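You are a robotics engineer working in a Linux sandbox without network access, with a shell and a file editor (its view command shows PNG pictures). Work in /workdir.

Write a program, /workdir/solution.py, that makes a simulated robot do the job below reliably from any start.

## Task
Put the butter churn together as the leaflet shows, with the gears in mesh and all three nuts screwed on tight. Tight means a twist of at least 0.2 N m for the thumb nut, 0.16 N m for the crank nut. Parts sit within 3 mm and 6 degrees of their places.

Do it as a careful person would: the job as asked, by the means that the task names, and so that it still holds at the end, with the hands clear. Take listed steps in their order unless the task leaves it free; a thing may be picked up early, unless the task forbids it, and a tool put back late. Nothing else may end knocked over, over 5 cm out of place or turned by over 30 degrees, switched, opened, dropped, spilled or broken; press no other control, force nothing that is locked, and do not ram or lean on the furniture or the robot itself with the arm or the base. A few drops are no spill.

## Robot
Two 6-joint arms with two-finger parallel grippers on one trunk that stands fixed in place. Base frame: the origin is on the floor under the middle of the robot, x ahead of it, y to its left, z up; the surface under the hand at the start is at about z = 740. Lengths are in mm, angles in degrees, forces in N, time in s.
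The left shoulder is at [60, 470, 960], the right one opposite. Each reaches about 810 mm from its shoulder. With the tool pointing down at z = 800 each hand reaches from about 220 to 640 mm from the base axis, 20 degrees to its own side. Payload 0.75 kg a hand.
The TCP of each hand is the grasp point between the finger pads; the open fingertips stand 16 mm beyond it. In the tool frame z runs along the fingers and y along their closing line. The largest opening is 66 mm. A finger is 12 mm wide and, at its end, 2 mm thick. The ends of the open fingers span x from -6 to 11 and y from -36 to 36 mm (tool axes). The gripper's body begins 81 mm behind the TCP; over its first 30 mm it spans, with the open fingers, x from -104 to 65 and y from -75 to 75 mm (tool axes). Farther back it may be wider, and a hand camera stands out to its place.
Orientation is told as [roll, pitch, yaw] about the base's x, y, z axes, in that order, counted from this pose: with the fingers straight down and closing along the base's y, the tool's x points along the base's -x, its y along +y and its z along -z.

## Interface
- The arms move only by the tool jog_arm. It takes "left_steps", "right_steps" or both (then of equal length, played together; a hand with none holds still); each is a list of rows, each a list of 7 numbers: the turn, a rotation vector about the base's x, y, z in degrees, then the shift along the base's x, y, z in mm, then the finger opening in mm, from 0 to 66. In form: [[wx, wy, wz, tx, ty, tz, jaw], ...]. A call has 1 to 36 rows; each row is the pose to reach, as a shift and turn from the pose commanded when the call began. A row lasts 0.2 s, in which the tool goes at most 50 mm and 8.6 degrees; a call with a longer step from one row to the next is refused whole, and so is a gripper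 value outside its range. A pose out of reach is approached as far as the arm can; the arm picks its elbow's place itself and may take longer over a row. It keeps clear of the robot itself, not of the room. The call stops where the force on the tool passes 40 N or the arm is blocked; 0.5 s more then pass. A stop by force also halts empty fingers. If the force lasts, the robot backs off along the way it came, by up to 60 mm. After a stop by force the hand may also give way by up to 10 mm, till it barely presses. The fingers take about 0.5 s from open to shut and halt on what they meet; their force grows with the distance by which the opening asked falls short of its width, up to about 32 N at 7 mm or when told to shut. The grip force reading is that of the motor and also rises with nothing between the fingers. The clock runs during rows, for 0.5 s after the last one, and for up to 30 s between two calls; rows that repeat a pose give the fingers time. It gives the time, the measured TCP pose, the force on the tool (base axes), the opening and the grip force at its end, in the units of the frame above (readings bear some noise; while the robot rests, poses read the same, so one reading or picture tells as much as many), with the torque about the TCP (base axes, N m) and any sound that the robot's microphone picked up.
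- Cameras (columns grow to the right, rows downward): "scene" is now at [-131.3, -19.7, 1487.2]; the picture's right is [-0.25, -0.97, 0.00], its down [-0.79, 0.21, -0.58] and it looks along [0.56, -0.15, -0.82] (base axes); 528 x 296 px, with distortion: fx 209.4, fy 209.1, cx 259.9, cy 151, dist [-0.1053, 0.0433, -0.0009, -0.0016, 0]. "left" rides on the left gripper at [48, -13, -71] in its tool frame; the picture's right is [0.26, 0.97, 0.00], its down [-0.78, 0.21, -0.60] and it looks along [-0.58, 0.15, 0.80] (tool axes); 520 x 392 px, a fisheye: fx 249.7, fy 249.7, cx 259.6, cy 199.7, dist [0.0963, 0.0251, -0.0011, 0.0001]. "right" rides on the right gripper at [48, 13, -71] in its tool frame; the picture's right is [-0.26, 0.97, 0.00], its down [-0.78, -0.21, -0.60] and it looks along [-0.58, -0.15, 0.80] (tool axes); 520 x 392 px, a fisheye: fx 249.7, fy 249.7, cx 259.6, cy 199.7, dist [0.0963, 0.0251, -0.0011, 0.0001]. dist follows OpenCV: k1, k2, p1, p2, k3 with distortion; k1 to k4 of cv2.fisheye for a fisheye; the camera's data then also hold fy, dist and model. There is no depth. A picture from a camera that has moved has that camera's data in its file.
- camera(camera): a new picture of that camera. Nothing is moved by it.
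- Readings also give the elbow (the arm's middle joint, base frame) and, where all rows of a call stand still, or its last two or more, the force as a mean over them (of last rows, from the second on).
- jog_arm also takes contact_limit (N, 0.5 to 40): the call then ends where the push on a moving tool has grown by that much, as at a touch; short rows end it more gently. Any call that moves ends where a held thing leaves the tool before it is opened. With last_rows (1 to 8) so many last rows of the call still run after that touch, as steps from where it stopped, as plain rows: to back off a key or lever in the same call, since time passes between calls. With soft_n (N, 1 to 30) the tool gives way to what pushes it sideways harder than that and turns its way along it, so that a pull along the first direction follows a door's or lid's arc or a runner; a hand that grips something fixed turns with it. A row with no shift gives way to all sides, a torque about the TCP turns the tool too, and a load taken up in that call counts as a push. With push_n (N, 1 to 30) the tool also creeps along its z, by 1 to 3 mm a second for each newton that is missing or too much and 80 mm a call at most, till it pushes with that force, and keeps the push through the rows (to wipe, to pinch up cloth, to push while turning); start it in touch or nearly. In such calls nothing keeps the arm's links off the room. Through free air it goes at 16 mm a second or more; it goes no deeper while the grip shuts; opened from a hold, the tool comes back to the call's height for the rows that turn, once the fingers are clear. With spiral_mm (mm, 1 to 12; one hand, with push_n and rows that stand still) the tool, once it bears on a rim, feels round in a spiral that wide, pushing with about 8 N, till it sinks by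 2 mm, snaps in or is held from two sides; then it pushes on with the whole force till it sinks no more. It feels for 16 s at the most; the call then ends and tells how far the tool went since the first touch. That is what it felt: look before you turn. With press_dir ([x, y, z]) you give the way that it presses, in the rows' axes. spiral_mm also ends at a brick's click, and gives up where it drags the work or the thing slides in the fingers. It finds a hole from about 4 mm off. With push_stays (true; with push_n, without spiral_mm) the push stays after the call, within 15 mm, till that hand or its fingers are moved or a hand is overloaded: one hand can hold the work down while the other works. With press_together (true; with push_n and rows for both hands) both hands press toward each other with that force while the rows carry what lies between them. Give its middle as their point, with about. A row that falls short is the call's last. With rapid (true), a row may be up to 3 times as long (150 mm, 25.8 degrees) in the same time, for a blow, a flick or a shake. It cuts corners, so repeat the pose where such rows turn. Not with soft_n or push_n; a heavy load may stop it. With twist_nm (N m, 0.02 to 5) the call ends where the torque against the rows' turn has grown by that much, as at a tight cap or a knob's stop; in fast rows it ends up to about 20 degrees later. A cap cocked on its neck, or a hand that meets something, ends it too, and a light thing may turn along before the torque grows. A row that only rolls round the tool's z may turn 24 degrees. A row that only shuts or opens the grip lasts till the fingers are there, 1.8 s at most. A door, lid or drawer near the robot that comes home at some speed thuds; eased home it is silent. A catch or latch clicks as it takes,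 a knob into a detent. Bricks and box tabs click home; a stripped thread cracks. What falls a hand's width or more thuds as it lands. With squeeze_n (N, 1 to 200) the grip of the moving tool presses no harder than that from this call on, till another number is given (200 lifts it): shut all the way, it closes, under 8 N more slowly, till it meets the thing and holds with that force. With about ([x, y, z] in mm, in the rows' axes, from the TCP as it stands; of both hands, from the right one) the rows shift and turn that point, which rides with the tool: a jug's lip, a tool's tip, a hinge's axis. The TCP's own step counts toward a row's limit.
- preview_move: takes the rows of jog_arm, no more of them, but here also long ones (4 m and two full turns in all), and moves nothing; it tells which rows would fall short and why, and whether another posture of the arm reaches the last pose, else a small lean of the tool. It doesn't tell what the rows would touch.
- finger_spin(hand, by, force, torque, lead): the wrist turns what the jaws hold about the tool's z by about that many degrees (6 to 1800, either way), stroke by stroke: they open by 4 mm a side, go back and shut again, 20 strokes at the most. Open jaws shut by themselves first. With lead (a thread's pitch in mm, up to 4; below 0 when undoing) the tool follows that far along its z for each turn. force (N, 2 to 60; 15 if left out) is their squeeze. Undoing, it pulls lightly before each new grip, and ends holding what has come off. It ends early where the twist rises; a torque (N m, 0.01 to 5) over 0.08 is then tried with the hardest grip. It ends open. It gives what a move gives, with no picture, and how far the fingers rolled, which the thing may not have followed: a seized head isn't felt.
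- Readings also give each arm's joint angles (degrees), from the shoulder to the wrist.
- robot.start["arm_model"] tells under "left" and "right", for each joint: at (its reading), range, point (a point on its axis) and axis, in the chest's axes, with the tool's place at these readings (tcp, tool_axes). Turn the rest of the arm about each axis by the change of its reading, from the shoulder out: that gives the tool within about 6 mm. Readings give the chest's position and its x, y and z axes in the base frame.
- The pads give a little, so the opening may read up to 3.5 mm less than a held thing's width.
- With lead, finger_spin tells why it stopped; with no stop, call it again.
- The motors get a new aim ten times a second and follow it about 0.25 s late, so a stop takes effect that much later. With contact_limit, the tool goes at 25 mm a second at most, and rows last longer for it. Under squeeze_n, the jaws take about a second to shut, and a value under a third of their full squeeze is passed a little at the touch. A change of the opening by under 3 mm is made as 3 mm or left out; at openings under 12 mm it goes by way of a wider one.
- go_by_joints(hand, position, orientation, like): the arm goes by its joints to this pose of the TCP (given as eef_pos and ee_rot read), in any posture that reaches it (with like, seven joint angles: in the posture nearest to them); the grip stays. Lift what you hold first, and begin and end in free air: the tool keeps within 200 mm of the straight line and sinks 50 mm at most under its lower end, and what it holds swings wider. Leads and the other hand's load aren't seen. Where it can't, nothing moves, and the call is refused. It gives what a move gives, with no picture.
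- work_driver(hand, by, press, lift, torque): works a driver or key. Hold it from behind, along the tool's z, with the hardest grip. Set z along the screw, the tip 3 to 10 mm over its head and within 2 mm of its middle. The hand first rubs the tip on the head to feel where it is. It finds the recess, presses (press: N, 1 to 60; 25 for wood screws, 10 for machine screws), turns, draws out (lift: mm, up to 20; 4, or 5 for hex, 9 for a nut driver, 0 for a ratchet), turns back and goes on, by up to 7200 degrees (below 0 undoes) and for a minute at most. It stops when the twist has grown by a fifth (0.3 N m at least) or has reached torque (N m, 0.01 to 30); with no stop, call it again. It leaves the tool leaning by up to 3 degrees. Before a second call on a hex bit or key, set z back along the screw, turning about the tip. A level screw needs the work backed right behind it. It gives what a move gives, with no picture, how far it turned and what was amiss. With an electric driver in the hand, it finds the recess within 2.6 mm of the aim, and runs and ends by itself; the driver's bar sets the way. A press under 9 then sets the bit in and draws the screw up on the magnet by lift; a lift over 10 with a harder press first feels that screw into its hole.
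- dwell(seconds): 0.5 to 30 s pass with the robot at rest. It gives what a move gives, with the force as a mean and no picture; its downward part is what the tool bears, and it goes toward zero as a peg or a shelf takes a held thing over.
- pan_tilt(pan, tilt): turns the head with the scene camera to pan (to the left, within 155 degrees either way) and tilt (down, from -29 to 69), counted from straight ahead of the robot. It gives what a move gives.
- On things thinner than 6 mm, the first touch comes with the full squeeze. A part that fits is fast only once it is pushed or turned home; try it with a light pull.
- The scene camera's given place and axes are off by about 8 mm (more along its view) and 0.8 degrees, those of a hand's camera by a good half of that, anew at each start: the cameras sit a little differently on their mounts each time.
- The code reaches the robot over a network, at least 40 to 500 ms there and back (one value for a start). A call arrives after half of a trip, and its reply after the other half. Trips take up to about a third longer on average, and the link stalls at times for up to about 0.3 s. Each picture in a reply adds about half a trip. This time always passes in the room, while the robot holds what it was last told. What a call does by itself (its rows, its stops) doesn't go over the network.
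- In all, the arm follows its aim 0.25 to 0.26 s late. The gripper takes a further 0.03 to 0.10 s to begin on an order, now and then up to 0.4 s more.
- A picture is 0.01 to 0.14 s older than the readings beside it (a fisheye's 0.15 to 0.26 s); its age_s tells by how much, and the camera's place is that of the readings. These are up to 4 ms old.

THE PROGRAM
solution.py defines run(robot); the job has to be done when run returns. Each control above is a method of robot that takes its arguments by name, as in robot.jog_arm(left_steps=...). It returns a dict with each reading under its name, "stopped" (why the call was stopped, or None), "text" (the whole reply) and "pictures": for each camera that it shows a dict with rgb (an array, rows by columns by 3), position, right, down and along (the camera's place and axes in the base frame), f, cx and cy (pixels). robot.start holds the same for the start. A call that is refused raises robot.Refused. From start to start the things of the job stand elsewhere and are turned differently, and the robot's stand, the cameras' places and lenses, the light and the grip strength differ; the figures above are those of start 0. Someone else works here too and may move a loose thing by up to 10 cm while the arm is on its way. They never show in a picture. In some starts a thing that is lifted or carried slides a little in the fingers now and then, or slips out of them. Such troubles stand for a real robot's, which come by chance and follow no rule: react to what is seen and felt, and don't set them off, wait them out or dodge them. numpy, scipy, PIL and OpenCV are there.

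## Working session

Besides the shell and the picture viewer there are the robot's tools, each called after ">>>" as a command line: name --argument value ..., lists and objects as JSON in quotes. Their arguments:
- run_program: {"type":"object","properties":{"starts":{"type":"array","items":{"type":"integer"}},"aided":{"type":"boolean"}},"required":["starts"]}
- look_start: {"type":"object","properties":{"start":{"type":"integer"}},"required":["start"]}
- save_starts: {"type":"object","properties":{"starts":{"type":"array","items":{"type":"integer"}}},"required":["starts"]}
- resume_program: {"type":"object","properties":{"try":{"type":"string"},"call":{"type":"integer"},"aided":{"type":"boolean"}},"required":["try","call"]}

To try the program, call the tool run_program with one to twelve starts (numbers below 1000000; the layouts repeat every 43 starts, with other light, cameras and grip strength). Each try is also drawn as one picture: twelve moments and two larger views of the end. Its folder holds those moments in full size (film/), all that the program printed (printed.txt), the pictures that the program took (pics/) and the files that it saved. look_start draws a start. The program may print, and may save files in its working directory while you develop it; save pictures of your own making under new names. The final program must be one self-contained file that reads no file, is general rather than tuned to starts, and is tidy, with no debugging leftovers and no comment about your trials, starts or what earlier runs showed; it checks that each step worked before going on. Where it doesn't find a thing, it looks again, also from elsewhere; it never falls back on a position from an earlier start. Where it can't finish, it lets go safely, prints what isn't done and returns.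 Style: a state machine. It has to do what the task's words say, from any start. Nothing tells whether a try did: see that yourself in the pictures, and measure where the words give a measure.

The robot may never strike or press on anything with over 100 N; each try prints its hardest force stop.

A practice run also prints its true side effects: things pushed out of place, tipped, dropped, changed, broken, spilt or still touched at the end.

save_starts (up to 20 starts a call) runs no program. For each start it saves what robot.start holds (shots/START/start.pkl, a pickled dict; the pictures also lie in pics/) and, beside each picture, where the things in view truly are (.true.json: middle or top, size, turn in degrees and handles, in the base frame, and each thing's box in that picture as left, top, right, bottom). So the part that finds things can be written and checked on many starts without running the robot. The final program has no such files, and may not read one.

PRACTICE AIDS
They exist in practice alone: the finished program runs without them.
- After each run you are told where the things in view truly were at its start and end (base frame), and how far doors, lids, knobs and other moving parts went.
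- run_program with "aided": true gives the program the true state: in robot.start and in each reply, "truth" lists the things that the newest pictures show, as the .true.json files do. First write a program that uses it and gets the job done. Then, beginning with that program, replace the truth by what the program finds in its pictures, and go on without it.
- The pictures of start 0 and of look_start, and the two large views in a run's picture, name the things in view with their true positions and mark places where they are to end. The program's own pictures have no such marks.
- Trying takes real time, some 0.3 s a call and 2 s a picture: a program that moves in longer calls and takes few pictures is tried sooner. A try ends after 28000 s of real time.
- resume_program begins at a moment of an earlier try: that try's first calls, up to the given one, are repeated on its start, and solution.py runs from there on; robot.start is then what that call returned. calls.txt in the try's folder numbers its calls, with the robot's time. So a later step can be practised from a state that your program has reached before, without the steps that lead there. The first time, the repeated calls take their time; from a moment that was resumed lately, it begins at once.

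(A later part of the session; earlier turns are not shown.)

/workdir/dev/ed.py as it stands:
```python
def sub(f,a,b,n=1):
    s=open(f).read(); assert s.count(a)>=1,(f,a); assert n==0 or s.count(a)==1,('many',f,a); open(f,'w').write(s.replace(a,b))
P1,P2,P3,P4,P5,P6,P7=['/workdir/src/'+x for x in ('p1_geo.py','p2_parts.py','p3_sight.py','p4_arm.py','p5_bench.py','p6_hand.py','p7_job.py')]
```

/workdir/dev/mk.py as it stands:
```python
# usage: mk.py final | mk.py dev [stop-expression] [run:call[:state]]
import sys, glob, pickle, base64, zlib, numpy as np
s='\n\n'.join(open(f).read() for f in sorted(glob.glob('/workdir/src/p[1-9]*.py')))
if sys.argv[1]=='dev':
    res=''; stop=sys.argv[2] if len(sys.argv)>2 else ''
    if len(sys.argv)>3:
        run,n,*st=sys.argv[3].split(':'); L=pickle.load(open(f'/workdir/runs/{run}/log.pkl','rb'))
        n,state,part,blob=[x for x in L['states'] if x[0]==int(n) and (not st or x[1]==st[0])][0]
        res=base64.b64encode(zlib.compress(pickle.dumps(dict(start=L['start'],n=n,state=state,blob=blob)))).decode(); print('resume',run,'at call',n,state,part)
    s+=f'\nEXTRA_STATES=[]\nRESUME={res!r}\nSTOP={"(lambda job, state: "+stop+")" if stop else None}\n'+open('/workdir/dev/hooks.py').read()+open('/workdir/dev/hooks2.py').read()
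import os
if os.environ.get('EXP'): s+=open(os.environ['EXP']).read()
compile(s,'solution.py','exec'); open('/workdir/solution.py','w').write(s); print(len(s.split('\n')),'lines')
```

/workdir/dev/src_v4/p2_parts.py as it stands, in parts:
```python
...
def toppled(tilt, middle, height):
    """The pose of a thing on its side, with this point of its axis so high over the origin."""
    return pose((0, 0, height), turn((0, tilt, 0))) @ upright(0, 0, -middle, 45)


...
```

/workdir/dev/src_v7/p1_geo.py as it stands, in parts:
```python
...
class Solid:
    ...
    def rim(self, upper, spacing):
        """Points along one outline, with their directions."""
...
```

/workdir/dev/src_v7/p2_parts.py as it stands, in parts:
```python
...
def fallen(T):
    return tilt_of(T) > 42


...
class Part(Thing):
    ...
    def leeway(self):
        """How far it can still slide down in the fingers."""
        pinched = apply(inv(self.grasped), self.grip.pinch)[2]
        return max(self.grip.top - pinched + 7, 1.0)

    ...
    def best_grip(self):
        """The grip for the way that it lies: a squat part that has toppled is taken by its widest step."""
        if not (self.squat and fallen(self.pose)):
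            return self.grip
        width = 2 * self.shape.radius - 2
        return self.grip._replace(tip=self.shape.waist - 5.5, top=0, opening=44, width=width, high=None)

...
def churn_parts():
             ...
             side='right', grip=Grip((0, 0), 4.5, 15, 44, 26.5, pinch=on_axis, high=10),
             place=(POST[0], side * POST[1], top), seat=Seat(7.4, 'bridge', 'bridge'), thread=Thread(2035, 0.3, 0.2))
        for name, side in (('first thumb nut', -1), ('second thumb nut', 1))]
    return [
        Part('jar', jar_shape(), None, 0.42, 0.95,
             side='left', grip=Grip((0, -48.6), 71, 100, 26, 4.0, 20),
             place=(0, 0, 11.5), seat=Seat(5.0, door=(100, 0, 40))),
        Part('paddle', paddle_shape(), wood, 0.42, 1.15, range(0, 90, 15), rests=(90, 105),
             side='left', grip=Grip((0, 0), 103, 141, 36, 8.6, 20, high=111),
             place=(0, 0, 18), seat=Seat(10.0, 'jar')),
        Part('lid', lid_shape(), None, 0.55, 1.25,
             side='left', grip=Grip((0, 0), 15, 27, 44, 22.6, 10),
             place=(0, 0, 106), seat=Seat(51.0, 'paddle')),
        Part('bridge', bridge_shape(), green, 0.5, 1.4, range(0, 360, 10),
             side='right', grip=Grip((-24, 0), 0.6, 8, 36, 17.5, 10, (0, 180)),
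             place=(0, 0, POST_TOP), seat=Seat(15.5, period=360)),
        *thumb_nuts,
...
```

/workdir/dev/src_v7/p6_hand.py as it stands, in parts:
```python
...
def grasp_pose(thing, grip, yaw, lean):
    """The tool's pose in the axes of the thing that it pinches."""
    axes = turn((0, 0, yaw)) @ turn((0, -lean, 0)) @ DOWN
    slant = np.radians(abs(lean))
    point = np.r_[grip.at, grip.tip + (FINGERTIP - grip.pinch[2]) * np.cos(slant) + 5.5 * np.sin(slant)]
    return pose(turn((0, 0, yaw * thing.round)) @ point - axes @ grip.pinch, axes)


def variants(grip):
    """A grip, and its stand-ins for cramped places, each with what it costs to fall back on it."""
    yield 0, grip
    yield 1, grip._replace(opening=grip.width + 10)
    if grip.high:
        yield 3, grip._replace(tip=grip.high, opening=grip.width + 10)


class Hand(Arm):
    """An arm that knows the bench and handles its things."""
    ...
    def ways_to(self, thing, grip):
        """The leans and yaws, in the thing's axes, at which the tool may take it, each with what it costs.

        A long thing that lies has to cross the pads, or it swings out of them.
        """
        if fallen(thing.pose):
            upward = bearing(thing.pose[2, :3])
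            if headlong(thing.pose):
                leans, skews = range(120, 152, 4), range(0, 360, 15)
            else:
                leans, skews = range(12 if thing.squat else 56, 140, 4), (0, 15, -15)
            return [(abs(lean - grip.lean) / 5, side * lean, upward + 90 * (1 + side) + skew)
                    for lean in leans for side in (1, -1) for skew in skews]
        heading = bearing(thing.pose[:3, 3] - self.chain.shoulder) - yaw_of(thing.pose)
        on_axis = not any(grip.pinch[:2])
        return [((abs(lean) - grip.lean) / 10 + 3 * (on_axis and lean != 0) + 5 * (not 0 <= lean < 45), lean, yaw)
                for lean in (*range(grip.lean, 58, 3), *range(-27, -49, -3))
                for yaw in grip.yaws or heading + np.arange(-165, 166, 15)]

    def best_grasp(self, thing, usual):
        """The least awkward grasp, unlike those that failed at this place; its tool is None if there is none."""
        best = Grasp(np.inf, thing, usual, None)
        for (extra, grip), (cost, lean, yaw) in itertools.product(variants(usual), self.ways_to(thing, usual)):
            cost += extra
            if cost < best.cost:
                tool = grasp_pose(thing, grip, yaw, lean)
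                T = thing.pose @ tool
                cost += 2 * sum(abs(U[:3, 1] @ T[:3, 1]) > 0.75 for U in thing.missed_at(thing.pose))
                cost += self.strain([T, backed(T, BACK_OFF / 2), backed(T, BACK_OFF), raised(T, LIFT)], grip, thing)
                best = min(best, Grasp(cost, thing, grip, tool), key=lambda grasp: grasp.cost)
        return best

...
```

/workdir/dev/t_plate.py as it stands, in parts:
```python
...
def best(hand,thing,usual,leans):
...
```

>>> run_program --starts '[182,183,184,185,186,187,188,189,190,191]' --aided true

```text
start 182: the program ran to its end; ended at 1338 s after 689 calls; force stops 0; side effects: none; picture: runs/061_start182/film.png
truly, at the start (base frame, mm): churn frame middle [523.0, 40.0, 814.0], turned -90.0 degrees; churn jar middle [591.0, 201.0, 796.0], turned -90.0 degrees; churn paddle middle [566.0, 449.0, 817.0], turned 0.0 degrees; churn lid middle [589.0, 334.0, 759.0], turned -90.0 degrees; churn bridge middle [578.0, -180.0, 768.0], turned -90.0 degrees; small gear middle [538.0, -112.0, 754.0], turned -90.0 degrees; large gear middle [456.0, -128.0, 760.0], turned -90.0 degrees; crank middle [367.0, -243.0, 757.0], turned -75.0 degrees; thumb nut middle [613.0, -315.0, 753.0], turned 0.0 degrees; thumb nut middle [528.0, -308.0, 753.0], turned -90.0 degrees; crank nut middle [458.0, -234.0, 755.0], turned 66.0 degrees; coffee jug middle [627.0, 700.0, 975.0], turned 0.0 degrees; enamel tray middle [518.0, -210.0, 747.0], turned -90.0 degrees; tablet dish middle [490.0, 895.0, 910.0], turned 180.0 degrees; radio volume knob middle [749.0, 688.0, 956.0], turned to 0.0 degrees (shut 0.0, open 270.0); radio tuning knob middle [749.0, 641.0, 956.0], turned to 0.0 degrees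 (shut 0.0, open 270.0)
truly, at the end (base frame, mm): churn frame middle [287.0, -40.0, 814.0], turned -98.0 degrees; churn jar middle [289.0, -41.0, 802.0], turned -120.0 degrees; churn paddle middle [288.0, -40.0, 829.0], turned -58.0 degrees; churn lid middle [288.0, -40.0, 859.0], turned -137.0 degrees; churn bridge middle [278.0, -38.0, 895.0], turned -98.0 degrees; large gear middle [245.0, -34.0, 895.0], turned -91.0 degrees; crank middle [242.0, -34.0, 919.0], turned 179.0 degrees; thumb nut middle [300.0, -107.0, 888.0], turned -64.0 degrees; thumb nut middle [318.0, 20.0, 888.0], turned -172.0 degrees; crank nut middle [245.0, -33.0, 919.0], turned 95.0 degrees; enamel tray middle [518.0, -211.0, 747.0], turned -90.0 degrees; enamel tray middle [589.0, 320.0, 750.0], turned -90.0 degrees; coffee jug middle [627.0, 700.0, 975.0], turned 0.0 degrees
truly, parts that move: radio volume knob turns from 0 (shut) to 270 (open) degrees: 0 at the start, 0 to 0 on the way, 0 at the end; radio tuning knob turns from 0 (shut) to 270 (open) degrees: 0 at the start, 0 to 0 on the way, 0 at the end
The churn is put together. calls 689 cpu 263 MB 157

start 183: the program ran to its end; ended at 1089 s after 650 calls; force stops 0; side effects: none; picture: runs/061_start183/film.png
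truly, at the start (base frame, mm): churn frame middle [523.0, -60.0, 814.0], turned -90.0 degrees; churn jar middle [592.0, 101.0, 796.0], turned -90.0 degrees; churn paddle middle [577.0, 369.0, 817.0], turned -36.0 degrees; churn lid middle [596.0, 243.0, 760.0], turned 17.0 degrees; churn bridge middle [578.0, -280.0, 768.0], turned -90.0 degrees; small gear middle [538.0, -212.0, 754.0], turned -90.0 degrees; large gear middle [456.0, -228.0, 760.0], turned -90.0 degrees; crank middle [433.0, -358.0, 763.0], turned -90.0 degrees; thumb nut middle [617.0, -413.0, 753.0], turned -70.0 degrees; thumb nut middle [528.0, -408.0, 753.0], turned -90.0 degrees; crank nut middle [498.0, -330.0, 755.0], turned -90.0 degrees; enamel tray middle [518.0, -310.0, 747.0], turned -90.0 degrees
truly, at the end (base frame, mm): churn frame middle [292.0, -59.0, 814.0], turned -88.0 degrees; churn jar middle [292.0, -59.0, 802.0], turned -129.0 degrees; churn paddle middle [292.0, -59.0, 829.0], turned -95.0 degrees; churn lid middle [292.0, -59.0, 859.0], turned -31.0 degrees; churn bridge middle [282.0, -59.0, 895.0], turned -88.0 degrees; small gear middle [292.0, -59.0, 890.0], turned -95.0 degrees; large gear middle [250.0, -60.0, 895.0], turned -76.0 degrees; crank middle [250.0, -63.0, 919.0], turned -75.0 degrees; thumb nut middle [316.0, -122.0, 888.0], turned -154.0 degrees; thumb nut middle [312.0, 6.0, 888.0], turned -119.0 degrees; crank nut middle [250.0, -60.0, 919.0], turned -93.0 degrees; enamel tray middle [518.0, -310.0, 747.0], turned -90.0 degrees; coffee jug middle [627.0, 600.0, 975.0], turned 0.0 degrees; enamel tray middle [590.0, 220.0, 750.0], turned -90.0 degrees; radio tuning knob middle [749.0, 541.0, 956.0], turned to 0.0 degrees (shut 0.0, open 270.0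)
truly, parts that move: radio tuning knob turns from 0 (shut) to 270 (open) degrees: 0 at the start, 0 to 0 on the way, 0 at the end; radio volume knob turns from 0 (shut) to 270 (open) degrees: 0 at the start, 0 to 0 on the way, 0 at the end
The churn is put together. calls 650 cpu 282 MB 160

start 184: the program ran to its end; ended at 1256 s after 659 calls; force stops 0; side effects: none; picture: runs/061_start184/film.png
truly, at the start (base frame, mm): churn frame middle [523.0, -60.0, 814.0], turned -90.0 degrees; churn jar middle [591.0, 101.0, 796.0], turned -90.0 degrees; churn paddle middle [556.0, 384.0, 817.0], turned -63.0 degrees; churn lid middle [589.0, 234.0, 759.0], turned -90.0 degrees; churn bridge middle [578.0, -280.0, 768.0], turned -90.0 degrees; small gear middle [538.0, -212.0, 754.0], turned -90.0 degrees; large gear middle [456.0, -228.0, 760.0], turned -90.0 degrees; crank middle [319.0, -415.0, 757.0], turned -65.0 degrees; thumb nut middle [613.0, -408.0, 753.0], turned -22.0 degrees; thumb nut middle [467.0, -419.0, 753.0], turned -5.0 degrees; crank nut middle [459.0, -374.0, 755.0], turned -83.0 degrees; enamel tray middle [518.0, -310.0, 747.0], turned -90.0 degrees; enamel tray middle [589.0, 220.0, 750.0], turned -90.0 degrees; butter churn leaflet middle [750.0, -61.0, 873.0], turned -90.0 degrees
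truly, at the end (base frame, mm): churn frame middle [293.0, -58.0, 814.0], turned -94.0 degrees; churn jar middle [293.0, -58.0, 802.0], turned -112.0 degrees; churn paddle middle [294.0, -58.0, 829.0], turned -124.0 degrees; churn lid middle [294.0, -58.0, 859.0], turned -135.0 degrees; churn bridge middle [283.0, -57.0, 895.0], turned -94.0 degrees; small gear middle [293.0, -58.0, 890.0], turned -124.0 degrees; large gear middle [250.0, -54.0, 895.0], turned -81.0 degrees; crank middle [254.0, -54.0, 919.0], turned 9.0 degrees; thumb nut middle [319.0, 4.0, 888.0], turned -54.0 degrees; thumb nut middle [310.0, -124.0, 888.0], turned -176.0 degrees; crank nut middle [251.0, -55.0, 919.0], turned -46.0 degrees; enamel tray middle [518.0, -310.0, 747.0], turned -90.0 degrees; coffee jug middle [627.0, 600.0, 975.0], turned 0.0 degrees; enamel tray middle [589.0, 220.0, 750.0], turned -90.0 degrees
truly, parts that move: radio tuning knob turns from 0 (shut) to 270 (open) degrees: 0 at the start, 0 to 0 on the way, 0 at the end; radio volume knob turns from 0 (shut) to 270 (open) degrees: 0 at the start, 0 to 0 on the way, 0 at the end
The churn is put together. calls 659 cpu 253 MB 152

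start 185: the program ran to its end; ended at 1397 s after 694 calls; force stops 0; side effects: none; picture: runs/061_start185/film.png
truly, at the start (base frame, mm): churn frame middle [523.0, 40.0, 814.0], turned -90.0 degrees; churn jar middle [591.0, 201.0, 796.0], turned -90.0 degrees; churn paddle middle [564.0, 460.0, 817.0], turned -1.0 degrees; churn lid middle [589.0, 334.0, 759.0], turned -90.0 degrees; churn bridge middle [578.0, -180.0, 768.0], turned -90.0 degrees; small gear middle [538.0, -112.0, 754.0], turned -90.0 degrees; large gear middle [456.0, -128.0, 760.0], turned -90.0 degrees; crank middle [330.0, -237.0, 757.0], turned 152.0 degrees; thumb nut middle [621.0, -319.0, 753.0], turned -67.0 degrees; thumb nut middle [519.0, -316.0, 753.0], turned -67.0 degrees; crank nut middle [474.0, -202.0, 755.0], turned 18.0 degrees; coffee jug middle [627.0, 700.0, 975.0], turned 0.0 degrees; tablet dish middle [490.0, 895.0, 910.0], turned 180.0 degrees; enamel tray middle [518.0, -210.0, 747.0], turned -90.0 degrees; right buffet top drawer middle [575.0, 900.0, 776.0], slid to 0.0 (shut 0.0, open 290.0); radio volume knob middle [749.0, 688.0, 956.0], turned to 0.0 degrees (shut 0.0, open 270.0)
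truly, at the end (base frame, mm): churn frame middle [291.0, -42.0, 814.0], turned -97.0 degrees; churn jar middle [291.0, -42.0, 802.0], turned -136.0 degrees; churn paddle middle [291.0, -42.0, 829.0], turned -67.0 degrees; churn lid middle [291.0, -41.0, 859.0], turned -134.0 degrees; churn bridge middle [281.0, -40.0, 895.0], turned -97.0 degrees; small gear middle [291.0, -42.0, 890.0], turned 24.0 degrees; large gear middle [249.0, -36.0, 895.0], turned -101.0 degrees; crank middle [248.0, -40.0, 919.0], turned -101.0 degrees; thumb nut middle [321.0, 19.0, 888.0], turned -126.0 degrees; thumb nut middle [305.0, -108.0, 888.0], turned 122.0 degrees; crank nut middle [249.0, -35.0, 919.0], turned 98.0 degrees; enamel tray middle [518.0, -210.0, 747.0], turned -90.0 degrees; enamel tray middle [589.0, 320.0, 750.0], turned -90.0 degrees; coffee jug middle [627.0, 700.0, 975.0], turned 0.0 degrees
truly, parts that move: right buffet top drawer slides from 0 (shut) to 290 (open) mm: 0 at the start, 0 to 0 on the way, 0 at the end; radio volume knob turns from 0 (shut) to 270 (open) degrees: 0 at the start, 0 to 0 on the way, 0 at the end; radio tuning knob turns from 0 (shut) to 270 (open) degrees: 0 at the start, 0 to 0 on the way, 0 at the end
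pick: the second thumb nut is not where it was
The churn is put together. calls 694 cpu 283 MB 157

start 186: the program ran to its end; ended at 1364 s after 707 calls; force stops 0; side effects: none; picture: runs/061_start186/film.png
truly, at the start (base frame, mm): churn frame middle [523.0, 40.0, 814.0], turned -90.0 degrees; churn jar middle [591.0, 201.0, 796.0], turned -90.0 degrees; churn paddle middle [589.0, 448.0, 817.0], turned -90.0 degrees; churn lid middle [589.0, 334.0, 759.0], turned -90.0 degrees; churn bridge middle [578.0, -180.0, 768.0], turned -90.0 degrees; small gear middle [538.0, -112.0, 754.0], turned -90.0 degrees; large gear middle [456.0, -128.0, 760.0], turned -90.0 degrees; crank middle [273.0, -255.0, 757.0], turned 110.0 degrees; thumb nut middle [615.0, -303.0, 753.0], turned -123.0 degrees; thumb nut middle [556.0, -292.0, 753.0], turned 61.0 degrees; crank nut middle [488.0, -258.0, 755.0], turned -140.0 degrees; enamel tray middle [518.0, -210.0, 747.0], turned -90.0 degrees; enamel tray middle [589.0, 320.0, 750.0], turned -90.0 degrees
truly, at the end (base frame, mm): churn frame middle [289.0, -37.0, 814.0], turned -97.0 degrees; churn jar middle [289.0, -38.0, 802.0], turned -142.0 degrees; churn paddle middle [290.0, -37.0, 829.0], turned -147.0 degrees; churn lid middle [289.0, -37.0, 859.0], turned -137.0 degrees; churn bridge middle [279.0, -36.0, 895.0], turned -97.0 degrees; small gear middle [290.0, -37.0, 890.0], turned -145.0 degrees; large gear middle [247.0, -32.0, 895.0], turned -91.0 degrees; crank middle [247.0, -29.0, 919.0], turned 89.0 degrees; thumb nut middle [318.0, 24.0, 888.0], turned -150.0 degrees; thumb nut middle [303.0, -103.0, 888.0], turned -66.0 degrees; crank nut middle [247.0, -32.0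, 919.0], turned -62.0 degrees; enamel tray middle [518.0, -210.0, 747.0], turned -90.0 degrees; enamel tray middle [589.0, 320.0, 750.0], turned -90.0 degrees; coffee jug middle [627.0, 700.0, 975.0], turned 0.0 degrees
truly, parts that move: radio tuning knob turns from 0 (shut) to 270 (open) degrees: 0 at the start, 0 to 0 on the way, 0 at the end; radio volume knob turns from 0 (shut) to 270 (open) degrees: 0 at the start, 0 to 0 on the way, 0 at the end
pick: the bridge slipped out of the right hand
The churn is put together. calls 707 cpu 277 MB 158

start 187: the program ran to its end; ended at 1238 s after 753 calls; force stops 0; side effects: none; picture: runs/061_start187/film.png
truly, at the start (base frame, mm): churn frame middle [523.0, -60.0, 814.0], turned -90.0 degrees; churn jar middle [562.0, 147.0, 796.0], turned -92.0 degrees; churn paddle middle [568.0, 394.0, 817.0], turned -92.0 degrees; churn lid middle [564.0, 280.0, 759.0], turned -92.0 degrees; churn bridge middle [578.0, -280.0, 768.0], turned -90.0 degrees; small gear middle [455.0, -292.0, 754.0], turned 158.0 degrees; large gear middle [456.0, -228.0, 760.0], turned -90.0 degrees; crank middle [294.0, -324.0, 757.0], turned 64.0 degrees; thumb nut middle [648.0, -458.0, 747.0], turned 2.0 degrees; thumb nut middle [456.0, -350.0, 753.0], turned -171.0 degrees; crank nut middle [494.0, -395.0, 755.0], turned -74.0 degrees; enamel tray middle [518.0, -310.0, 747.0], turned -90.0 degrees; enamel tray middle [563.0, 266.0, 750.0], turned -92.0 degrees; butter churn leaflet middle [748.0, -60.0, 873.0], turned -90.0 degrees
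truly, at the end (base frame, mm): churn frame middle [294.0, -59.0, 814.0], turned -88.0 degrees; churn jar middle [294.0, -59.0, 802.0], turned -128.0 degrees; churn paddle middle [295.0, -59.0, 829.0], turned -163.0 degrees; churn lid middle [295.0, -59.0, 859.0], turned -135.0 degrees; churn bridge middle [284.0, -59.0, 895.0], turned -88.0 degrees; small gear middle [295.0, -59.0, 890.0], turned 107.0 degrees; large gear middle [251.0, -60.0, 895.0], turned -59.0 degrees; crank middle [250.0, -58.0, 919.0], turned 121.0 degrees; thumb nut middle [314.0, 6.0, 888.0], turned 12.0 degrees; thumb nut middle [318.0, -122.0, 888.0], turned 88.0 degrees; crank nut middle [252.0, -59.0, 919.0], turned -56.0 degrees; enamel tray middle [518.0, -310.0, 747.0], turned -90.0 degrees; coffee jug middle [627.0, 600.0, 975.0], turned 0.0 degrees; enamel tray middle [563.0, 266.0, 750.0], turned -92.0 degrees
truly, parts that move: radio tuning knob turns from 0 (shut) to 270 (open) degrees: 0 at the start, 0 to 0 on the way, 0 at the end; radio volume knob turns from 0 (shut) to 270 (open) degrees: 0 at the start, 0 to 0 on the way, 0 at the end
pick: the large gear is not where it was
The churn is put together. calls 753 cpu 286 MB 171

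start 188: the program ran to its end; ended at 1162 s after 682 calls; force stops 0; side effects: none; picture: runs/061_start188/film.png
truly, at the start (base frame, mm): churn frame middle [522.0, -17.0, 814.0], turned -91.0 degrees; churn jar middle [591.0, 151.0, 796.0], turned -90.0 degrees; churn paddle middle [566.0, 420.0, 817.0], turned 135.0 degrees; churn lid middle [589.0, 284.0, 759.0], turned -90.0 degrees; churn bridge middle [578.0, -230.0, 768.0], turned -90.0 degrees; small gear middle [538.0, -162.0, 754.0], turned -90.0 degrees; large gear middle [456.0, -178.0, 760.0], turned -90.0 degrees; crank middle [433.0, -308.0, 763.0], turned -90.0 degrees; thumb nut middle [593.0, -358.0, 753.0], turned -90.0 degrees; thumb nut middle [528.0, -358.0, 753.0], turned -90.0 degrees; crank nut middle [498.0, -280.0, 755.0], turned -90.0 degrees; enamel tray middle [518.0, -260.0, 747.0], turned -90.0 degrees; enamel tray middle [589.0, 270.0, 750.0], turned -90.0 degrees; butter churn leaflet middle [748.0, -10.0, 873.0], turned -90.0 degrees
truly, at the end (base frame, mm): churn frame middle [288.0, -46.0, 814.0], turned -95.0 degrees; churn jar middle [289.0, -46.0, 802.0], turned -117.0 degrees; churn paddle middle [288.0, -46.0, 829.0], turned 69.0 degrees; churn lid middle [288.0, -45.0, 859.0], turned -138.0 degrees; churn bridge middle [278.0, -44.0, 895.0], turned -96.0 degrees; small gear middle [288.0, -46.0, 890.0], turned -112.0 degrees; large gear middle [246.0, -40.0, 895.0], turned -66.0 degrees; crank middle [247.0, -43.0, 919.0], turned -65.0 degrees; thumb nut middle [304.0, -111.0, 888.0], turned 177.0 degrees; thumb nut middle [316.0, 16.0, 888.0], turned -91.0 degrees; crank nut middle [245.0, -41.0, 919.0], turned -83.0 degrees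; enamel tray middle [518.0, -260.0, 747.0], turned -90.0 degrees; enamel tray middle [589.0, 270.0, 750.0], turned -90.0 degrees; coffee jug middle [627.0, 650.0, 975.0], turned 0.0 degrees
truly, parts that move: radio tuning knob turns from 0 (shut) to 270 (open) degrees: 0 at the start, 0 to 0 on the way, 0 at the end; radio volume knob turns from 0 (shut) to 270 (open) degrees: 0 at the start, 0 to 0 on the way, 0 at the end
The churn is put together. calls 682 cpu 274 MB 157

start 189: the program ran to its end; ended at 1309 s after 701 calls; force stops 0; side effects: none; picture: runs/061_start189/film.png
truly, at the start (base frame, mm): churn frame middle [521.0, 38.0, 814.0], turned -91.0 degrees; churn jar middle [572.0, 246.0, 796.0], turned -91.0 degrees; churn paddle middle [531.0, 488.0, 817.0], turned 175.0 degrees; churn lid middle [571.0, 379.0, 759.0], turned -91.0 degrees; churn bridge middle [578.0, -180.0, 768.0], turned -90.0 degrees; small gear middle [538.0, -112.0, 754.0], turned -90.0 degrees; large gear middle [456.0, -128.0, 760.0], turned -90.0 degrees; crank middle [286.0, -226.0, 757.0], turned 91.0 degrees; thumb nut middle [619.0, -303.0, 753.0], turned -33.0 degrees; thumb nut middle [483.0, -323.0, 753.0], turned 125.0 degrees; crank nut middle [498.0, -230.0, 755.0], turned -90.0 degrees
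truly, at the end (base frame, mm): churn frame middle [292.0, -43.0, 814.0], turned -98.0 degrees; churn jar middle [292.0, -45.0, 802.0], turned -145.0 degrees; churn paddle middle [293.0, -44.0, 829.0], turned 109.0 degrees; churn lid middle [293.0, -45.0, 859.0], turned -150.0 degrees; churn bridge middle [283.0, -42.0, 895.0], turned -98.0 degrees; large gear middle [251.0, -37.0, 895.0], turned -83.0 degrees; crank middle [248.0, -37.0, 919.0], turned -173.0 degrees; thumb nut middle [323.0, 17.0, 888.0], turned -68.0 degrees; thumb nut middle [305.0, -110.0, 888.0], turned 115.0 degrees; crank nut middle [250.0, -38.0, 919.0], turned -56.0 degrees; enamel tray middle [518.0, -210.0, 747.0], turned -90.0 degrees; enamel tray middle [571.0, 365.0, 750.0], turned -91.0 degrees; coffee jug middle [627.0, 700.0, 975.0], turned 0.0 degrees
truly, parts that move: radio tuning knob turns from 0 (shut) to 270 (open) degrees: 0 at the start, 0 to 0 on the way, 0 at the end; radio volume knob turns from 0 (shut) to 270 (open) degrees: 0 at the start, 0 to 0 on the way, 0 at the end
set_aside: the second thumb nut slipped out of the right hand
The churn is put together. calls 701 cpu 266 MB 167

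start 190: the program ran to its end; ended at 385 s after 191 calls; force stops 0; side effects: none; picture: runs/061_start190/film.png
truly, at the start (base frame, mm): churn frame middle [523.0, 40.0, 814.0], turned -90.0 degrees; churn jar middle [591.0, 201.0, 796.0], turned -90.0 degrees; churn paddle middle [624.0, 483.0, 817.0], turned 176.0 degrees; churn lid middle [589.0, 334.0, 759.0], turned -90.0 degrees; churn bridge middle [578.0, -180.0, 768.0], turned -90.0 degrees; small gear middle [538.0, -112.0, 754.0], turned -90.0 degrees; large gear middle [456.0, -128.0, 760.0], turned -90.0 degrees; crank middle [298.0, -234.0, 757.0], turned -108.0 degrees; thumb nut middle [593.0, -308.0, 753.0], turned -90.0 degrees; thumb nut middle [480.0, -226.0, 753.0], turned -88.0 degrees; crank nut middle [482.0, -287.0, 755.0], turned -112.0 degrees; tablet dish middle [490.0, 895.0, 910.0], turned 180.0 degrees; coffee jug middle [627.0, 700.0, 975.0], turned 0.0 degrees; right buffet top drawer middle [575.0, 900.0, 776.0], slid to 0.0 (shut 0.0, open 290.0); enamel tray middle [518.0, -210.0, 747.0], turned -90.0 degrees; radio volume knob middle [749.0, 688.0, 956.0], turned to 0.0 degrees (shut 0.0, open 270.0)
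truly, at the end (base frame, mm): churn frame middle [290.0, -38.0, 814.0], turned -99.0 degrees; churn jar middle [291.0, -39.0, 802.0], turned -115.0 degrees; churn paddle middle [687.0, 489.0, 767.0], turned 98.0 degrees; churn lid middle [589.0, 334.0, 759.0], turned -90.0 degrees; churn bridge middle [578.0, -180.0, 768.0], turned -90.0 degrees; small gear middle [538.0, -112.0, 754.0], turned -90.0 degrees; large gear middle [456.0, -128.0, 760.0], turned -90.0 degrees; crank middle [298.0, -234.0, 757.0], turned -108.0 degrees; thumb nut middle [593.0, -308.0, 753.0], turned -90.0 degrees; thumb nut middle [480.0, -226.0, 753.0], turned -88.0 degrees; crank nut middle [482.0, -287.0, 755.0], turned -112.0 degrees; coffee jug middle [627.0, 700.0, 975.0], turned 0.0 degrees; blue t-shirt middle [769.0, 416.0, 773.0], its own corners (two of the hem, then the upper outer ends) [[705.0, 414.0, 741.0], [759.0, 410.0, 741.0], [805.0, 318.0, 741.0], [716.0, 489.0, 741.0]], the middle of its top edge [836.0, 404.0, 742.0], 18% lying open; radio volume knob middle [749.0, 688.0, 956.0], turned to 0.0 degrees (shut 0.0, open 270.0); enamel tray middle [589.0, 320.0, 750.0], turned -90.0 degrees; radio middle [800.0, 740.0, 996.0], turned -90.0 degrees
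truly, parts that move: right buffet top drawer slides from 0 (shut) to 290 (open) mm: 0 at the start, 0 to 0 on the way, 0 at the end; radio volume knob turns from 0 (shut) to 270 (open) degrees: 0 at the start, 0 to 0 on the way, 0 at the end; radio tuning knob turns from 0 (shut) to 270 (open) degrees: 0 at the start, 0 to 0 on the way, 0 at the end
put_on: the paddle slipped out of the left hand
pick: no hand can take the paddle where it is
pick: no hand can take the paddle where it is
pick: no hand can take the paddle where it is
pick: no hand can take the paddle where it is calls 191 cpu 251 MB 157

start 191: the program ran to its end; ended at 1196 s after 711 calls; force stops 0; side effects: none; picture: runs/061_start191/film.png
truly, at the start (base frame, mm): churn frame middle [523.0, 40.0, 814.0], turned -90.0 degrees; churn jar middle [591.0, 201.0, 796.0], turned -90.0 degrees; churn paddle middle [593.0, 472.0, 817.0], turned -82.0 degrees; churn lid middle [589.0, 334.0, 759.0], turned -90.0 degrees; churn bridge middle [578.0, -180.0, 768.0], turned -90.0 degrees; small gear middle [538.0, -112.0, 754.0], turned -90.0 degrees; large gear middle [456.0, -128.0, 760.0], turned -90.0 degrees; crank middle [279.0, -237.0, 757.0], turned -69.0 degrees; thumb nut middle [621.0, -313.0, 753.0], turned -174.0 degrees; thumb nut middle [528.0, -308.0, 753.0], turned -90.0 degrees; crank nut middle [497.0, -250.0, 755.0], turned -107.0 degrees; tablet dish middle [490.0, 895.0, 910.0], turned 180.0 degrees; coffee jug middle [627.0, 700.0, 975.0], turned 0.0 degrees; right buffet top drawer middle [575.0, 900.0, 776.0], slid to 0.0 (shut 0.0, open 290.0); radio volume knob middle [749.0, 688.0, 956.0], turned to 0.0 degrees (shut 0.0, open 270.0); radio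 tuning knob middle [749.0, 641.0, 956.0], turned to 0.0 degrees (shut 0.0, open 270.0)
truly, at the end (base frame, mm): churn frame middle [293.0, -46.0, 814.0], turned -98.0 degrees; churn jar middle [295.0, -47.0, 802.0], turned -121.0 degrees; churn paddle middle [295.0, -47.0, 829.0], turned -145.0 degrees; churn lid middle [295.0, -47.0, 859.0], turned -138.0 degrees; churn bridge middle [284.0, -45.0, 895.0], turned -99.0 degrees; large gear middle [252.0, -41.0, 895.0], turned -92.0 degrees; crank middle [255.0, -41.0, 919.0], turned -1.0 degrees; thumb nut middle [324.0, 14.0, 888.0], turned 149.0 degrees; thumb nut middle [306.0, -113.0, 888.0], turned 116.0 degrees; crank nut middle [251.0, -40.0, 919.0], turned -77.0 degrees; enamel tray middle [518.0, -210.0, 747.0], turned -90.0 degrees; enamel tray middle [589.0, 320.0, 750.0], turned -90.0 degrees; coffee jug middle [627.0, 700.0, 975.0], turned 0.0 degrees
truly, parts that move: right buffet top drawer slides from 0 (shut) to 290 (open) mm: 0 at the start, 0 to 0 on the way, 0 at the end; radio volume knob turns from 0 (shut) to 270 (open) degrees: 0 at the start, 0 to 0 on the way, 0 at the end; radio tuning knob turns from 0 (shut) to 270 (open) degrees: 0 at the start, 0 to 0 on the way, 0 at the end
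put_on: the crank slipped out of the right hand
The churn is put together. calls 711 cpu 271 MB 154
```

```bash
cd /workdir/dev; sed -n '/^== .* find paddle/,$p' ../runs/061_start190/out.txt | cut -c1-200 | head -60
```

```text
== 144 find paddle t=279.0 real=1140
  146 see paddle 0.63/691/1.44 by [-3.9  0.6  2.6 -0.   0.1  0.3] err [ 2.8 -2.7  2.6] -0.4
  146 see lid 0.89/249/1.53 by [-2.   0.4 -0.4  0.3 -0.2  0. ] err [ 2.1 -2.4 -0.4]
== 146 pick paddle t=284.9 real=1142
  grasp left paddle at [627. 480. 746.] cost 0.0 lean 20 tip 103 open 36 world 20 j [-3. 48.  1.] room 8.0 stretch 507
  148 see paddle 0.68/705/1.54 by [-0.6  0.2  3.2  0.3  0.1  0.1] err [ 2.2 -2.4  3.2] -0.3
  150 see paddle 0.70/701/1.56 by [ 0.2 -0.1  0.5  0.3  0.1  0. ] err [ 2.4 -2.5  3.7] -0.3
  154 clasp paddle 8.8 (8.6) force 22.9
  156 see paddle* 0.76/620/1.72 by [ 0.4 -0.1  0.1  0.  -0.2  0.1] err [ 1.2 -3.6  4.8] -0.2
  156 see paddle* 0.76/619/1.72 by [ 0.4 -0.1  0.1  0.  -0.2  0.1] err [ 1.2 -3.6  4.8] -0.2
  156 see paddle* 0.76/619/1.72 by [ 0.4 -0.1  7.   0.  -0.2  0.1] err [ 1.2 -3.6  4.7] -0.2
  156 see paddle* 0.76/620/1.72 by [ 0.4 -0.1 14.   0.  -0.1  0.1] err [ 1.2 -3.6  4.7] -0.2
  156 see paddle* 0.76/620/1.71 by [ 0.4 -0.1 20.9 -0.  -0.1  0.1] err [ 1.2 -3.6  4.6] -0.2
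  156 see paddle* 0.39/602/0.00 BAD by [-1.5 -0.  -1.3  0.1  1.8  0.3] err [ -0.9  -3.3 -24.5] -0.0
  156 see paddle* 0.39/612/0.00 BAD by [ 1.2  1.   4.   0.8 -0.6  0.3] err [  1.8  -2.5 -26.3] -0.0
== 156 put_on paddle t=297.0 real=1152
  seat (1.8,-0.7,18.0 yaw -60.2 tilt 0.0) held [ -41.2   -1.1 -113.4   -1.4   19.7   -5.2]
  158 !! stopped in row 5 (left hand): the held thing left the tool; the commanded pose is now the measured one ['stopped in row 5 (left hand): the held thing left the tool; the commanded pose is now 
put_on: the paddle slipped out of the left hand
== 158 recover paddle t=302.0 real=1157
  162 slide  gap  F [ 0. -1. -4.] []
  163 slide  gap  F [ 1.  0. -4.] []
== 163 aim paddle t=309.6 real=1159
  166 see frame 0.71/636/1.86 by [-0.1 -0.4 -0.3 -0.1  0.1 -0.1] err [ 2.4 -3.  -0.3] -0.5
  166 see jar 0.55/373/1.19 by [ 0.5 -0.3  1.2 -0.1 -0.1  0.6] err [ 2.9 -3.3  0.4]
== 166 find paddle t=315.5 real=1162
  168 see paddle 0.27/705/0.00 BAD by [-17.9  13.    0.2   0.2   0.1 -13.3] err [-120.6  -64.4   46.2] -21.3 tilt 107
  168 see lid 0.87/267/1.48 by [ 0.3 -0.8 -0.2  0.1 -0.3 -0. ] err [ 2.5 -3.2 -0.2]
168 discover paddle [632 453 788] t107 err [-54.9 -36.2  87.9] -15.7 tilt 107
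== 168 pick paddle t=320.8 real=1172
pick: no hand can take the paddle where it is
== 168 recover paddle t=320.8 real=1173
  169 slide  gap  F [ 2. -1. -3.] []
  170 slide  gap  F [ 1.  1. -5.] []
== 170 aim paddle t=329.8 real=1175
  173 see frame 0.73/628/1.87 by [-0.2 -0.  -0.2 -0.1  0.2  0.1] err [ 2.3 -2.9 -0.2] -0.5
  173 see jar 0.61/374/1.26 by [ 0.2  0.   1.5 -0.  -0.1  0.1] err [ 2.8 -3.1  0.8]
== 173 find paddle t=335.5 real=1178
  175 see paddle 0.53/696/1.32 by [-0.5  1.3 -3.  -2.3 -1.2  0.6] err [-57.3 -37.1  90. ] -14.5 tilt 107
  175 see paddle 0.18/692/0.00 BAD by [ 2.2  2.7 -0.1 -0.9  1.5  0.5] err [19.4  3.5 90.9] -11.7 tilt 107
175 discover paddle -
== 175 pick paddle t=341.4 real=1188
pick: no hand can take the paddle where it is
== 175 recover paddle t=341.4 real=1189
  176 slide  gap  F [-12.   0.  -2.] []
  177 slide  gap  F [-1. -0. -4.] []
== 177 aim paddle t=349.9 real=1191
  182 see frame 0.74/628/1.86 by [-0.2  0.4 -0.4 -0.   0.2 -0. ] err [ 2.2 -2.5 -0.4] -0.5
  182 see jar 0.57/374/1.23 by [ 0.2 -0.4  1.5 -0.2 -0.2 -0.2] err [ 2.6 -3.   0.5]
== 182 find paddle t=358.5 real=1195
  184 see paddle 0.60/697/1.42 by [ 0.   2.4  0.3  3.1  0.6 -0.8] err [-57.3 -35.5  91.8] -17.2 tilt 107
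  184 see paddle 0.21/626/0.00 BAD by [ 1.6  3.1 -6.6 -0.5  0.8  0.4] err [24.6  5.6 95.1] -15.5 tilt 107
184 discover paddle -
== 184 pick paddle t=364.6 real=1204
pick: no hand can take the paddle where it is
== 184 recover paddle t=364.6 real=1204
  185 slide  gap  F [-9.  1. -1.] []
  186 slide  gap  F [-0. -1. -5.] []
== 186 aim paddle t=373.1 real=1207
  189 see frame 0.74/628/1.90 by [ 0.1 -0.1 -0.1 -0.1  0.2 -0. ] err [ 2.3 -2.7 -0.1] -0.5
```

View /workdir/runs/061_start190/film.png

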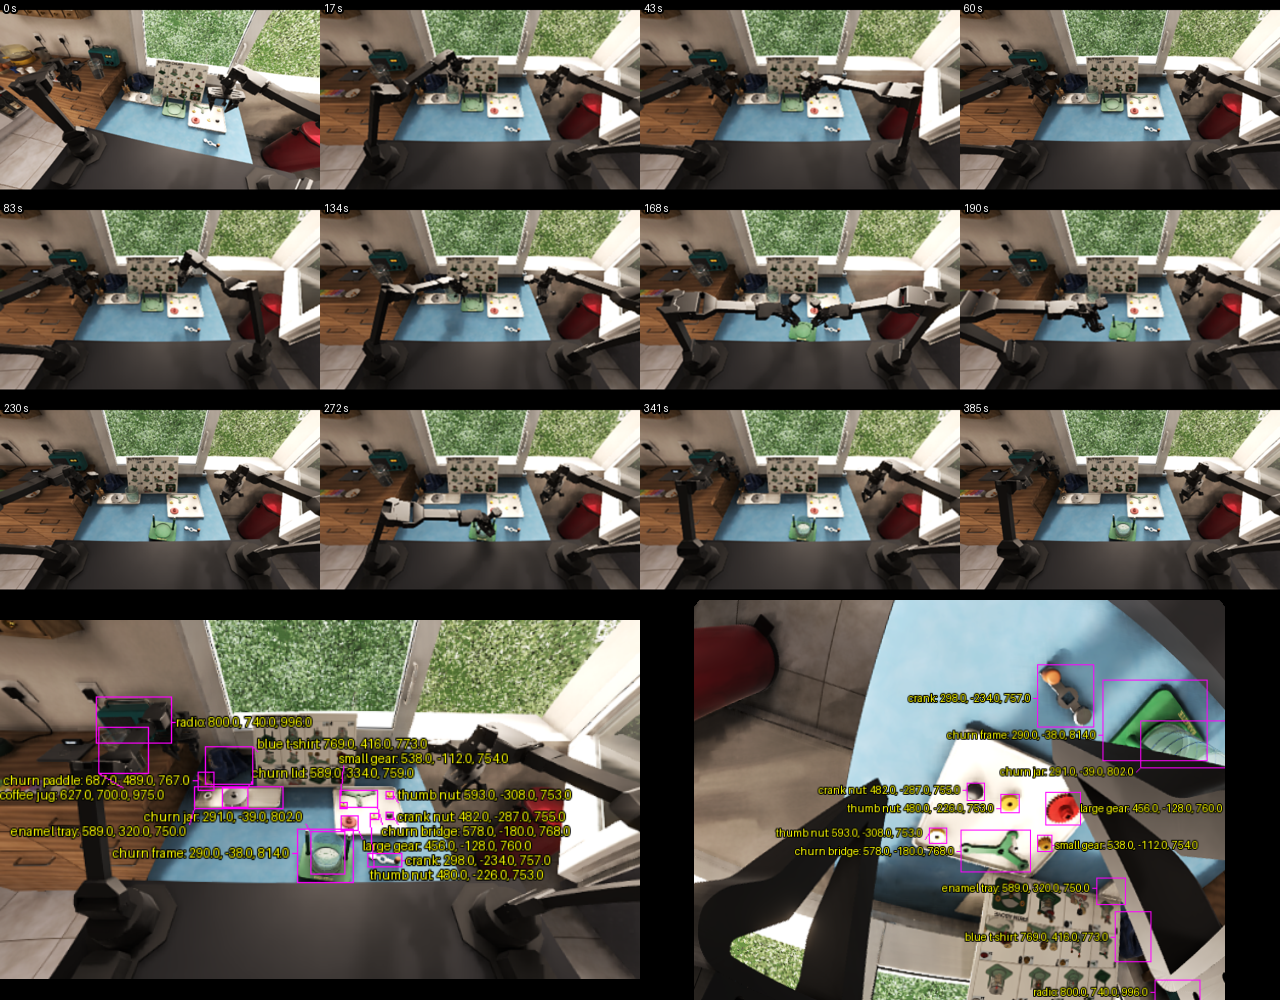

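```bash
cd /workdir/dev; sed -n '/^def paddle_shape/,/^def lid_shape/p;/^def jar_shape/,/^def /p;/^class Thing/,/^Grip/p;/^def hand_skin/,/^def /p' ../src/p2_parts.py; grep -n "def fallen\|def askew\|def headlong" -A3 ../src/p1_geo.py; rm -f ../pics/m.png; python3 show.py 061_start190 2 640 168 175 >/dev/null
```

```text
def jar_shape():
    marks = [(50.3, height) for height in (30, 50, 70)]
    return Shape([cylinder(50, 0.5, 100, tag='wall')], 2.5, clear=True, lines=marks)


def paddle_shape():
def paddle_shape():
    solids = [cylinder(4.85, 0, 119.7, tag='shaft'), prism(square(7), 119.7, 140.3, tag='square'),
              cylinder(7.75, 16.8, 75, tag='wood')]
    for low, high in ((18.4, 41.9), (48.8, 70.3)):
        solids += [prism(bar(-end, end, 3.5), low, high, tag='blade') for end in 33.75 * np.eye(2)]
    return Shape(solids, bare=('shaft', 'square'))


def paddle_end_shape():
    return Shape([prism(square(7), 139.7, 140.3, tag='end')], 0.4)


def stud_end_shape():
    return Shape([cylinder(3.1, 7.5, 7.8, tag='end')], 0.4, faint=('end foot', 'end side'))


def lid_shape():
def hand_skin(opening):
    """Points all over the hand in the tool's axes, and the gap that each should keep from other things."""
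    body = np.array([[65.0, 75], [-104, 75], [-104, -75], [65, -75]])
    points = np.vstack([finger_shape(opening).skin(7), cylinder(17, -81, -60, (48, 0)).skin(15),
                        cylinder(45, -230, -111).skin(25),
                        *(prism(scale * body, -111, -81).skin(20) for scale in (1, 0.75, 0.5))])
    return points, np.clip(1.5 + 0.12 * (16 - points[:, 2]), 1.5, 11)


# How well a pixel has a colour: not at all at 0, fully at 1.

def green(r, g, b):
class Thing:
    """Something on the table, how to tell it in a picture, and what is known of its place.

    'least' is the share of its edges that a picture must match where it is expected, and 'telling' the score
    that it needs elsewhere; 'yaws' are those to try in a search; 'twins' are turns after which it looks nearly
    the same; 'rests' are the tilts at which it can lie once it has toppled. Besides its pose it has a 'local'
    one in the frame while it is on the churn, and a 'held' one in the tool while it is carried.
    """

    def __init__(self, name, shape, colour, least, telling, yaws=(0,), rough=None, twins=(), rests=()):
        self.name, self.shape, self.colour, self.least, self.telling = name, shape, colour, least, telling
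        self.yaws, self.rough, self.twins, self.rests = yaws, rough or shape, twins, rests
        self.round, self.squat = len(yaws) == 1 and not twins, 180 in rests
        self.pose, self.sure, self.misses = None, False, []
        self.local, self.held, self.place = None, None, np.zeros(3)

    def ground(self, T):
        """The point under its widest part, level with its lowest."""
        return np.r_[apply(T, (0, 0, self.shape.waist))[:2], apply(T, self.shape.points)[:, 2].min()]

    def lying(self, tilt, yaw):
        """Its pose when it has toppled onto the origin."""
        T = upright(0, 0, 0, yaw) @ pose(axes=turn((0, tilt, 0))) @ upright(0, 0, 0, 45)
        return shifted(T, -self.ground(T))

    def swapped(self, T):
        """The pose with the ends swapped that looks most like this one."""
        U = pose(axes=turn(180 * (UP if abs(T[2, 2]) < 0.8 else T[:3, 1]))) @ T
        return shifted(U, self.ground(T) - self.ground(U))

    def missed_at(self, T):
        """The tool's poses in the grasps that failed while it seemed to lie like this."""
        return [tool for U, tool in self.misses if apart(T, U) < 20 and fallen(T) == fallen(U)]


# The fingertips close 'at' this place, 'tip' mm high where the part is 'top' mm high, and then read 'width'.
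# 'yaws' is None where any will do; 'pinch' is the point of the tool that meets the part; 'high' is the tips'
# height beside a tray's rim.
Grip = namedtuple('Grip', 'at tip top opening width lean yaws pinch high', defaults=(0, None, (3, 0, 9), None))
```

View /workdir/pics/m.png

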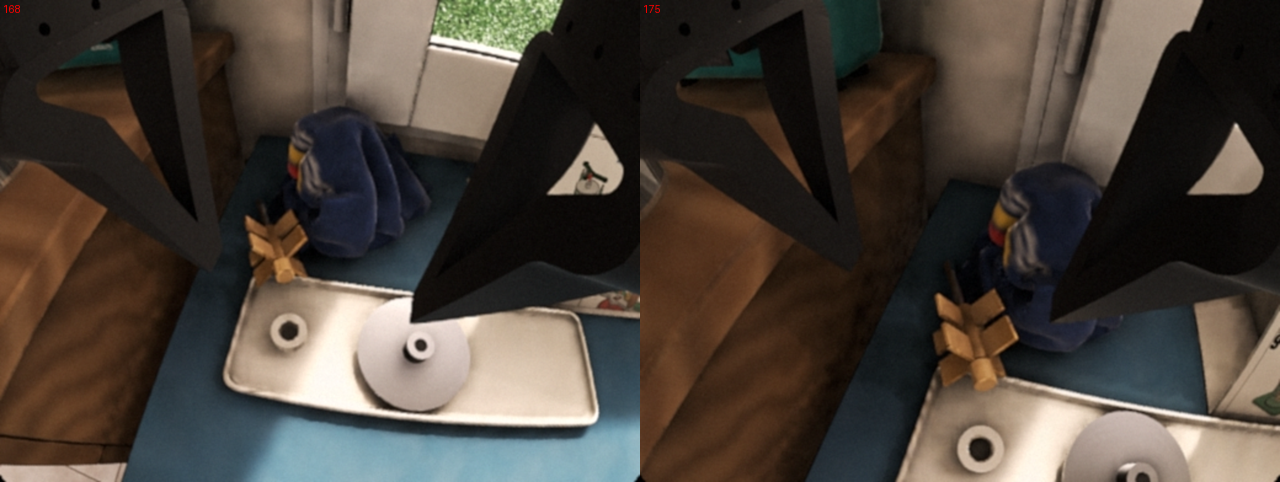

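```bash
cd /workdir/runs; for d in 0[2-6]*; do if [ -f $d/out.txt ] && head -1 $d/out.txt | grep -q "== 0 start"; then s=$(grep -h "slipped out" $d/out.txt | sed 's/.*: the //; s/ slipped.*//' | tr '\n' ','); e=$(grep -c "The churn is put together" $d/out.txt); echo "$d|$s|$e"; fi; done | awk -F'|' '{n++; if($2!="") print $0} END{print n}' | tr '\n' ' '
```

```text
026_start15|paddle,|0 028_start7|lid,|0 028_start8|jar,jar,|1 031_start13|lid,|0 034_start13|bridge,|1 034_start51|lid,lid,|0 034_start7|first thumb nut,|1 035_start57|jar,large gear,|1 036_start59|small gear,|0 044_start25|second thumb nut,|1 044_start27|first thumb nut,|1 046_start65|bridge,|1 046_start66|lid,|1 046_start69|small gear,|1 046_start72|second thumb nut,|1 047_start88|paddle,|0 047_start89|paddle,paddle,|0 047_start90|paddle,|0 047_start92|paddle,first thumb nut,first thumb nut,small gear,|0 047_start93|lid,large gear,crank nut,|0 047_start94|lid,|0 047_start95|lid,bridge,crank nut,|0 047_start96|lid,bridge,|0 047_start97|lid,first thumb nut,large gear,|1 047_start98|paddle,lid,bridge,|1 055_start129|jar,paddle,|0 055_start131|jar,paddle,|0 055_start134|jar,paddle,|0 055_start137|jar,paddle,|0 055_start140|jar,paddle,|0 055_start143|jar,paddle,|0 055_start146|jar,paddle,|0 055_start149|jar,paddle,|0 059_start173|large gear,|1 059_start176|paddle,|1 059_start180|lid,large gear,|1 061_start186|bridge,|1 061_start189|second thumb nut,|1 061_start190|paddle,|0 061_start191|crank,|1 126 
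```

```bash
cd /workdir/dev; cat > e.py <<'EOF'
from ed import *
sub(P2, """# height beside a tray's rim.
Grip = namedtuple('Grip', 'at tip top opening width lean yaws pinch high', defaults=(0, None, (3, 0, 9), None))
""", """# height beside a tray's rim, and 'stub' that of a last resort, from the foot's side, once the part has toppled.
Grip = namedtuple('Grip', 'at tip top opening width lean yaws pinch high stub', defaults=(0, None, (3, 0, 9), 0, 0))
""")
sub(P2, "width=width, high=None)", "width=width, high=0)")
sub(P2, "Grip((0, 0), 103, 141, 36, 8.6, 20, high=111)", "Grip((0, 0), 103, 141, 36, 8.6, 20, high=111, stub=5)")
sub(P2, "return max(self.grip.top - pinched + 7, 1.0)", "return np.clip(self.grip.top - pinched + 7, 1.0, 48.0)")
sub(P6, """def variants(grip):
""", """def variants(grip, toppled):
""")
sub(P6, """        yield 3, grip._replace(tip=grip.high, opening=grip.width + 10)
""", """        yield 3, grip._replace(tip=grip.high, opening=grip.width + 10)
    if grip.stub and toppled:
        yield 25, grip._replace(tip=grip.stub, lean=132)
""")
sub(P6, "leans, skews = range(12 if thing.squat else 56, 140, 4), (0, 15, -15)", "leans, skews = range(12 if thing.squat else max(56, grip.lean - 20), 140, 4), (0, 15, -15)")
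sub(P6, """        for (extra, grip), (cost, lean, yaw) in itertools.product(variants(usual), self.ways_to(thing, usual)):
            cost += extra
            if cost < best.cost:
                tool = grasp_pose(thing, grip, yaw, lean)
""", """        choices = [(extra + cost, grip, lean, yaw) for extra, grip in variants(usual, fallen(thing.pose))
                   for cost, lean, yaw in self.ways_to(thing, grip)]
        for cost, grip, lean, yaw in choices:
            if cost < best.cost:
                tool = grasp_pose(thing, grip, yaw, lean)
""")
EOF
python3 e.py; python3 mk.py dev "job.part.name=='lid' or job.setbacks[job.part]>=5" 061_start190:163:aim
```

```text
resume 061_start190 at call 163 aim paddle
2469 lines
```

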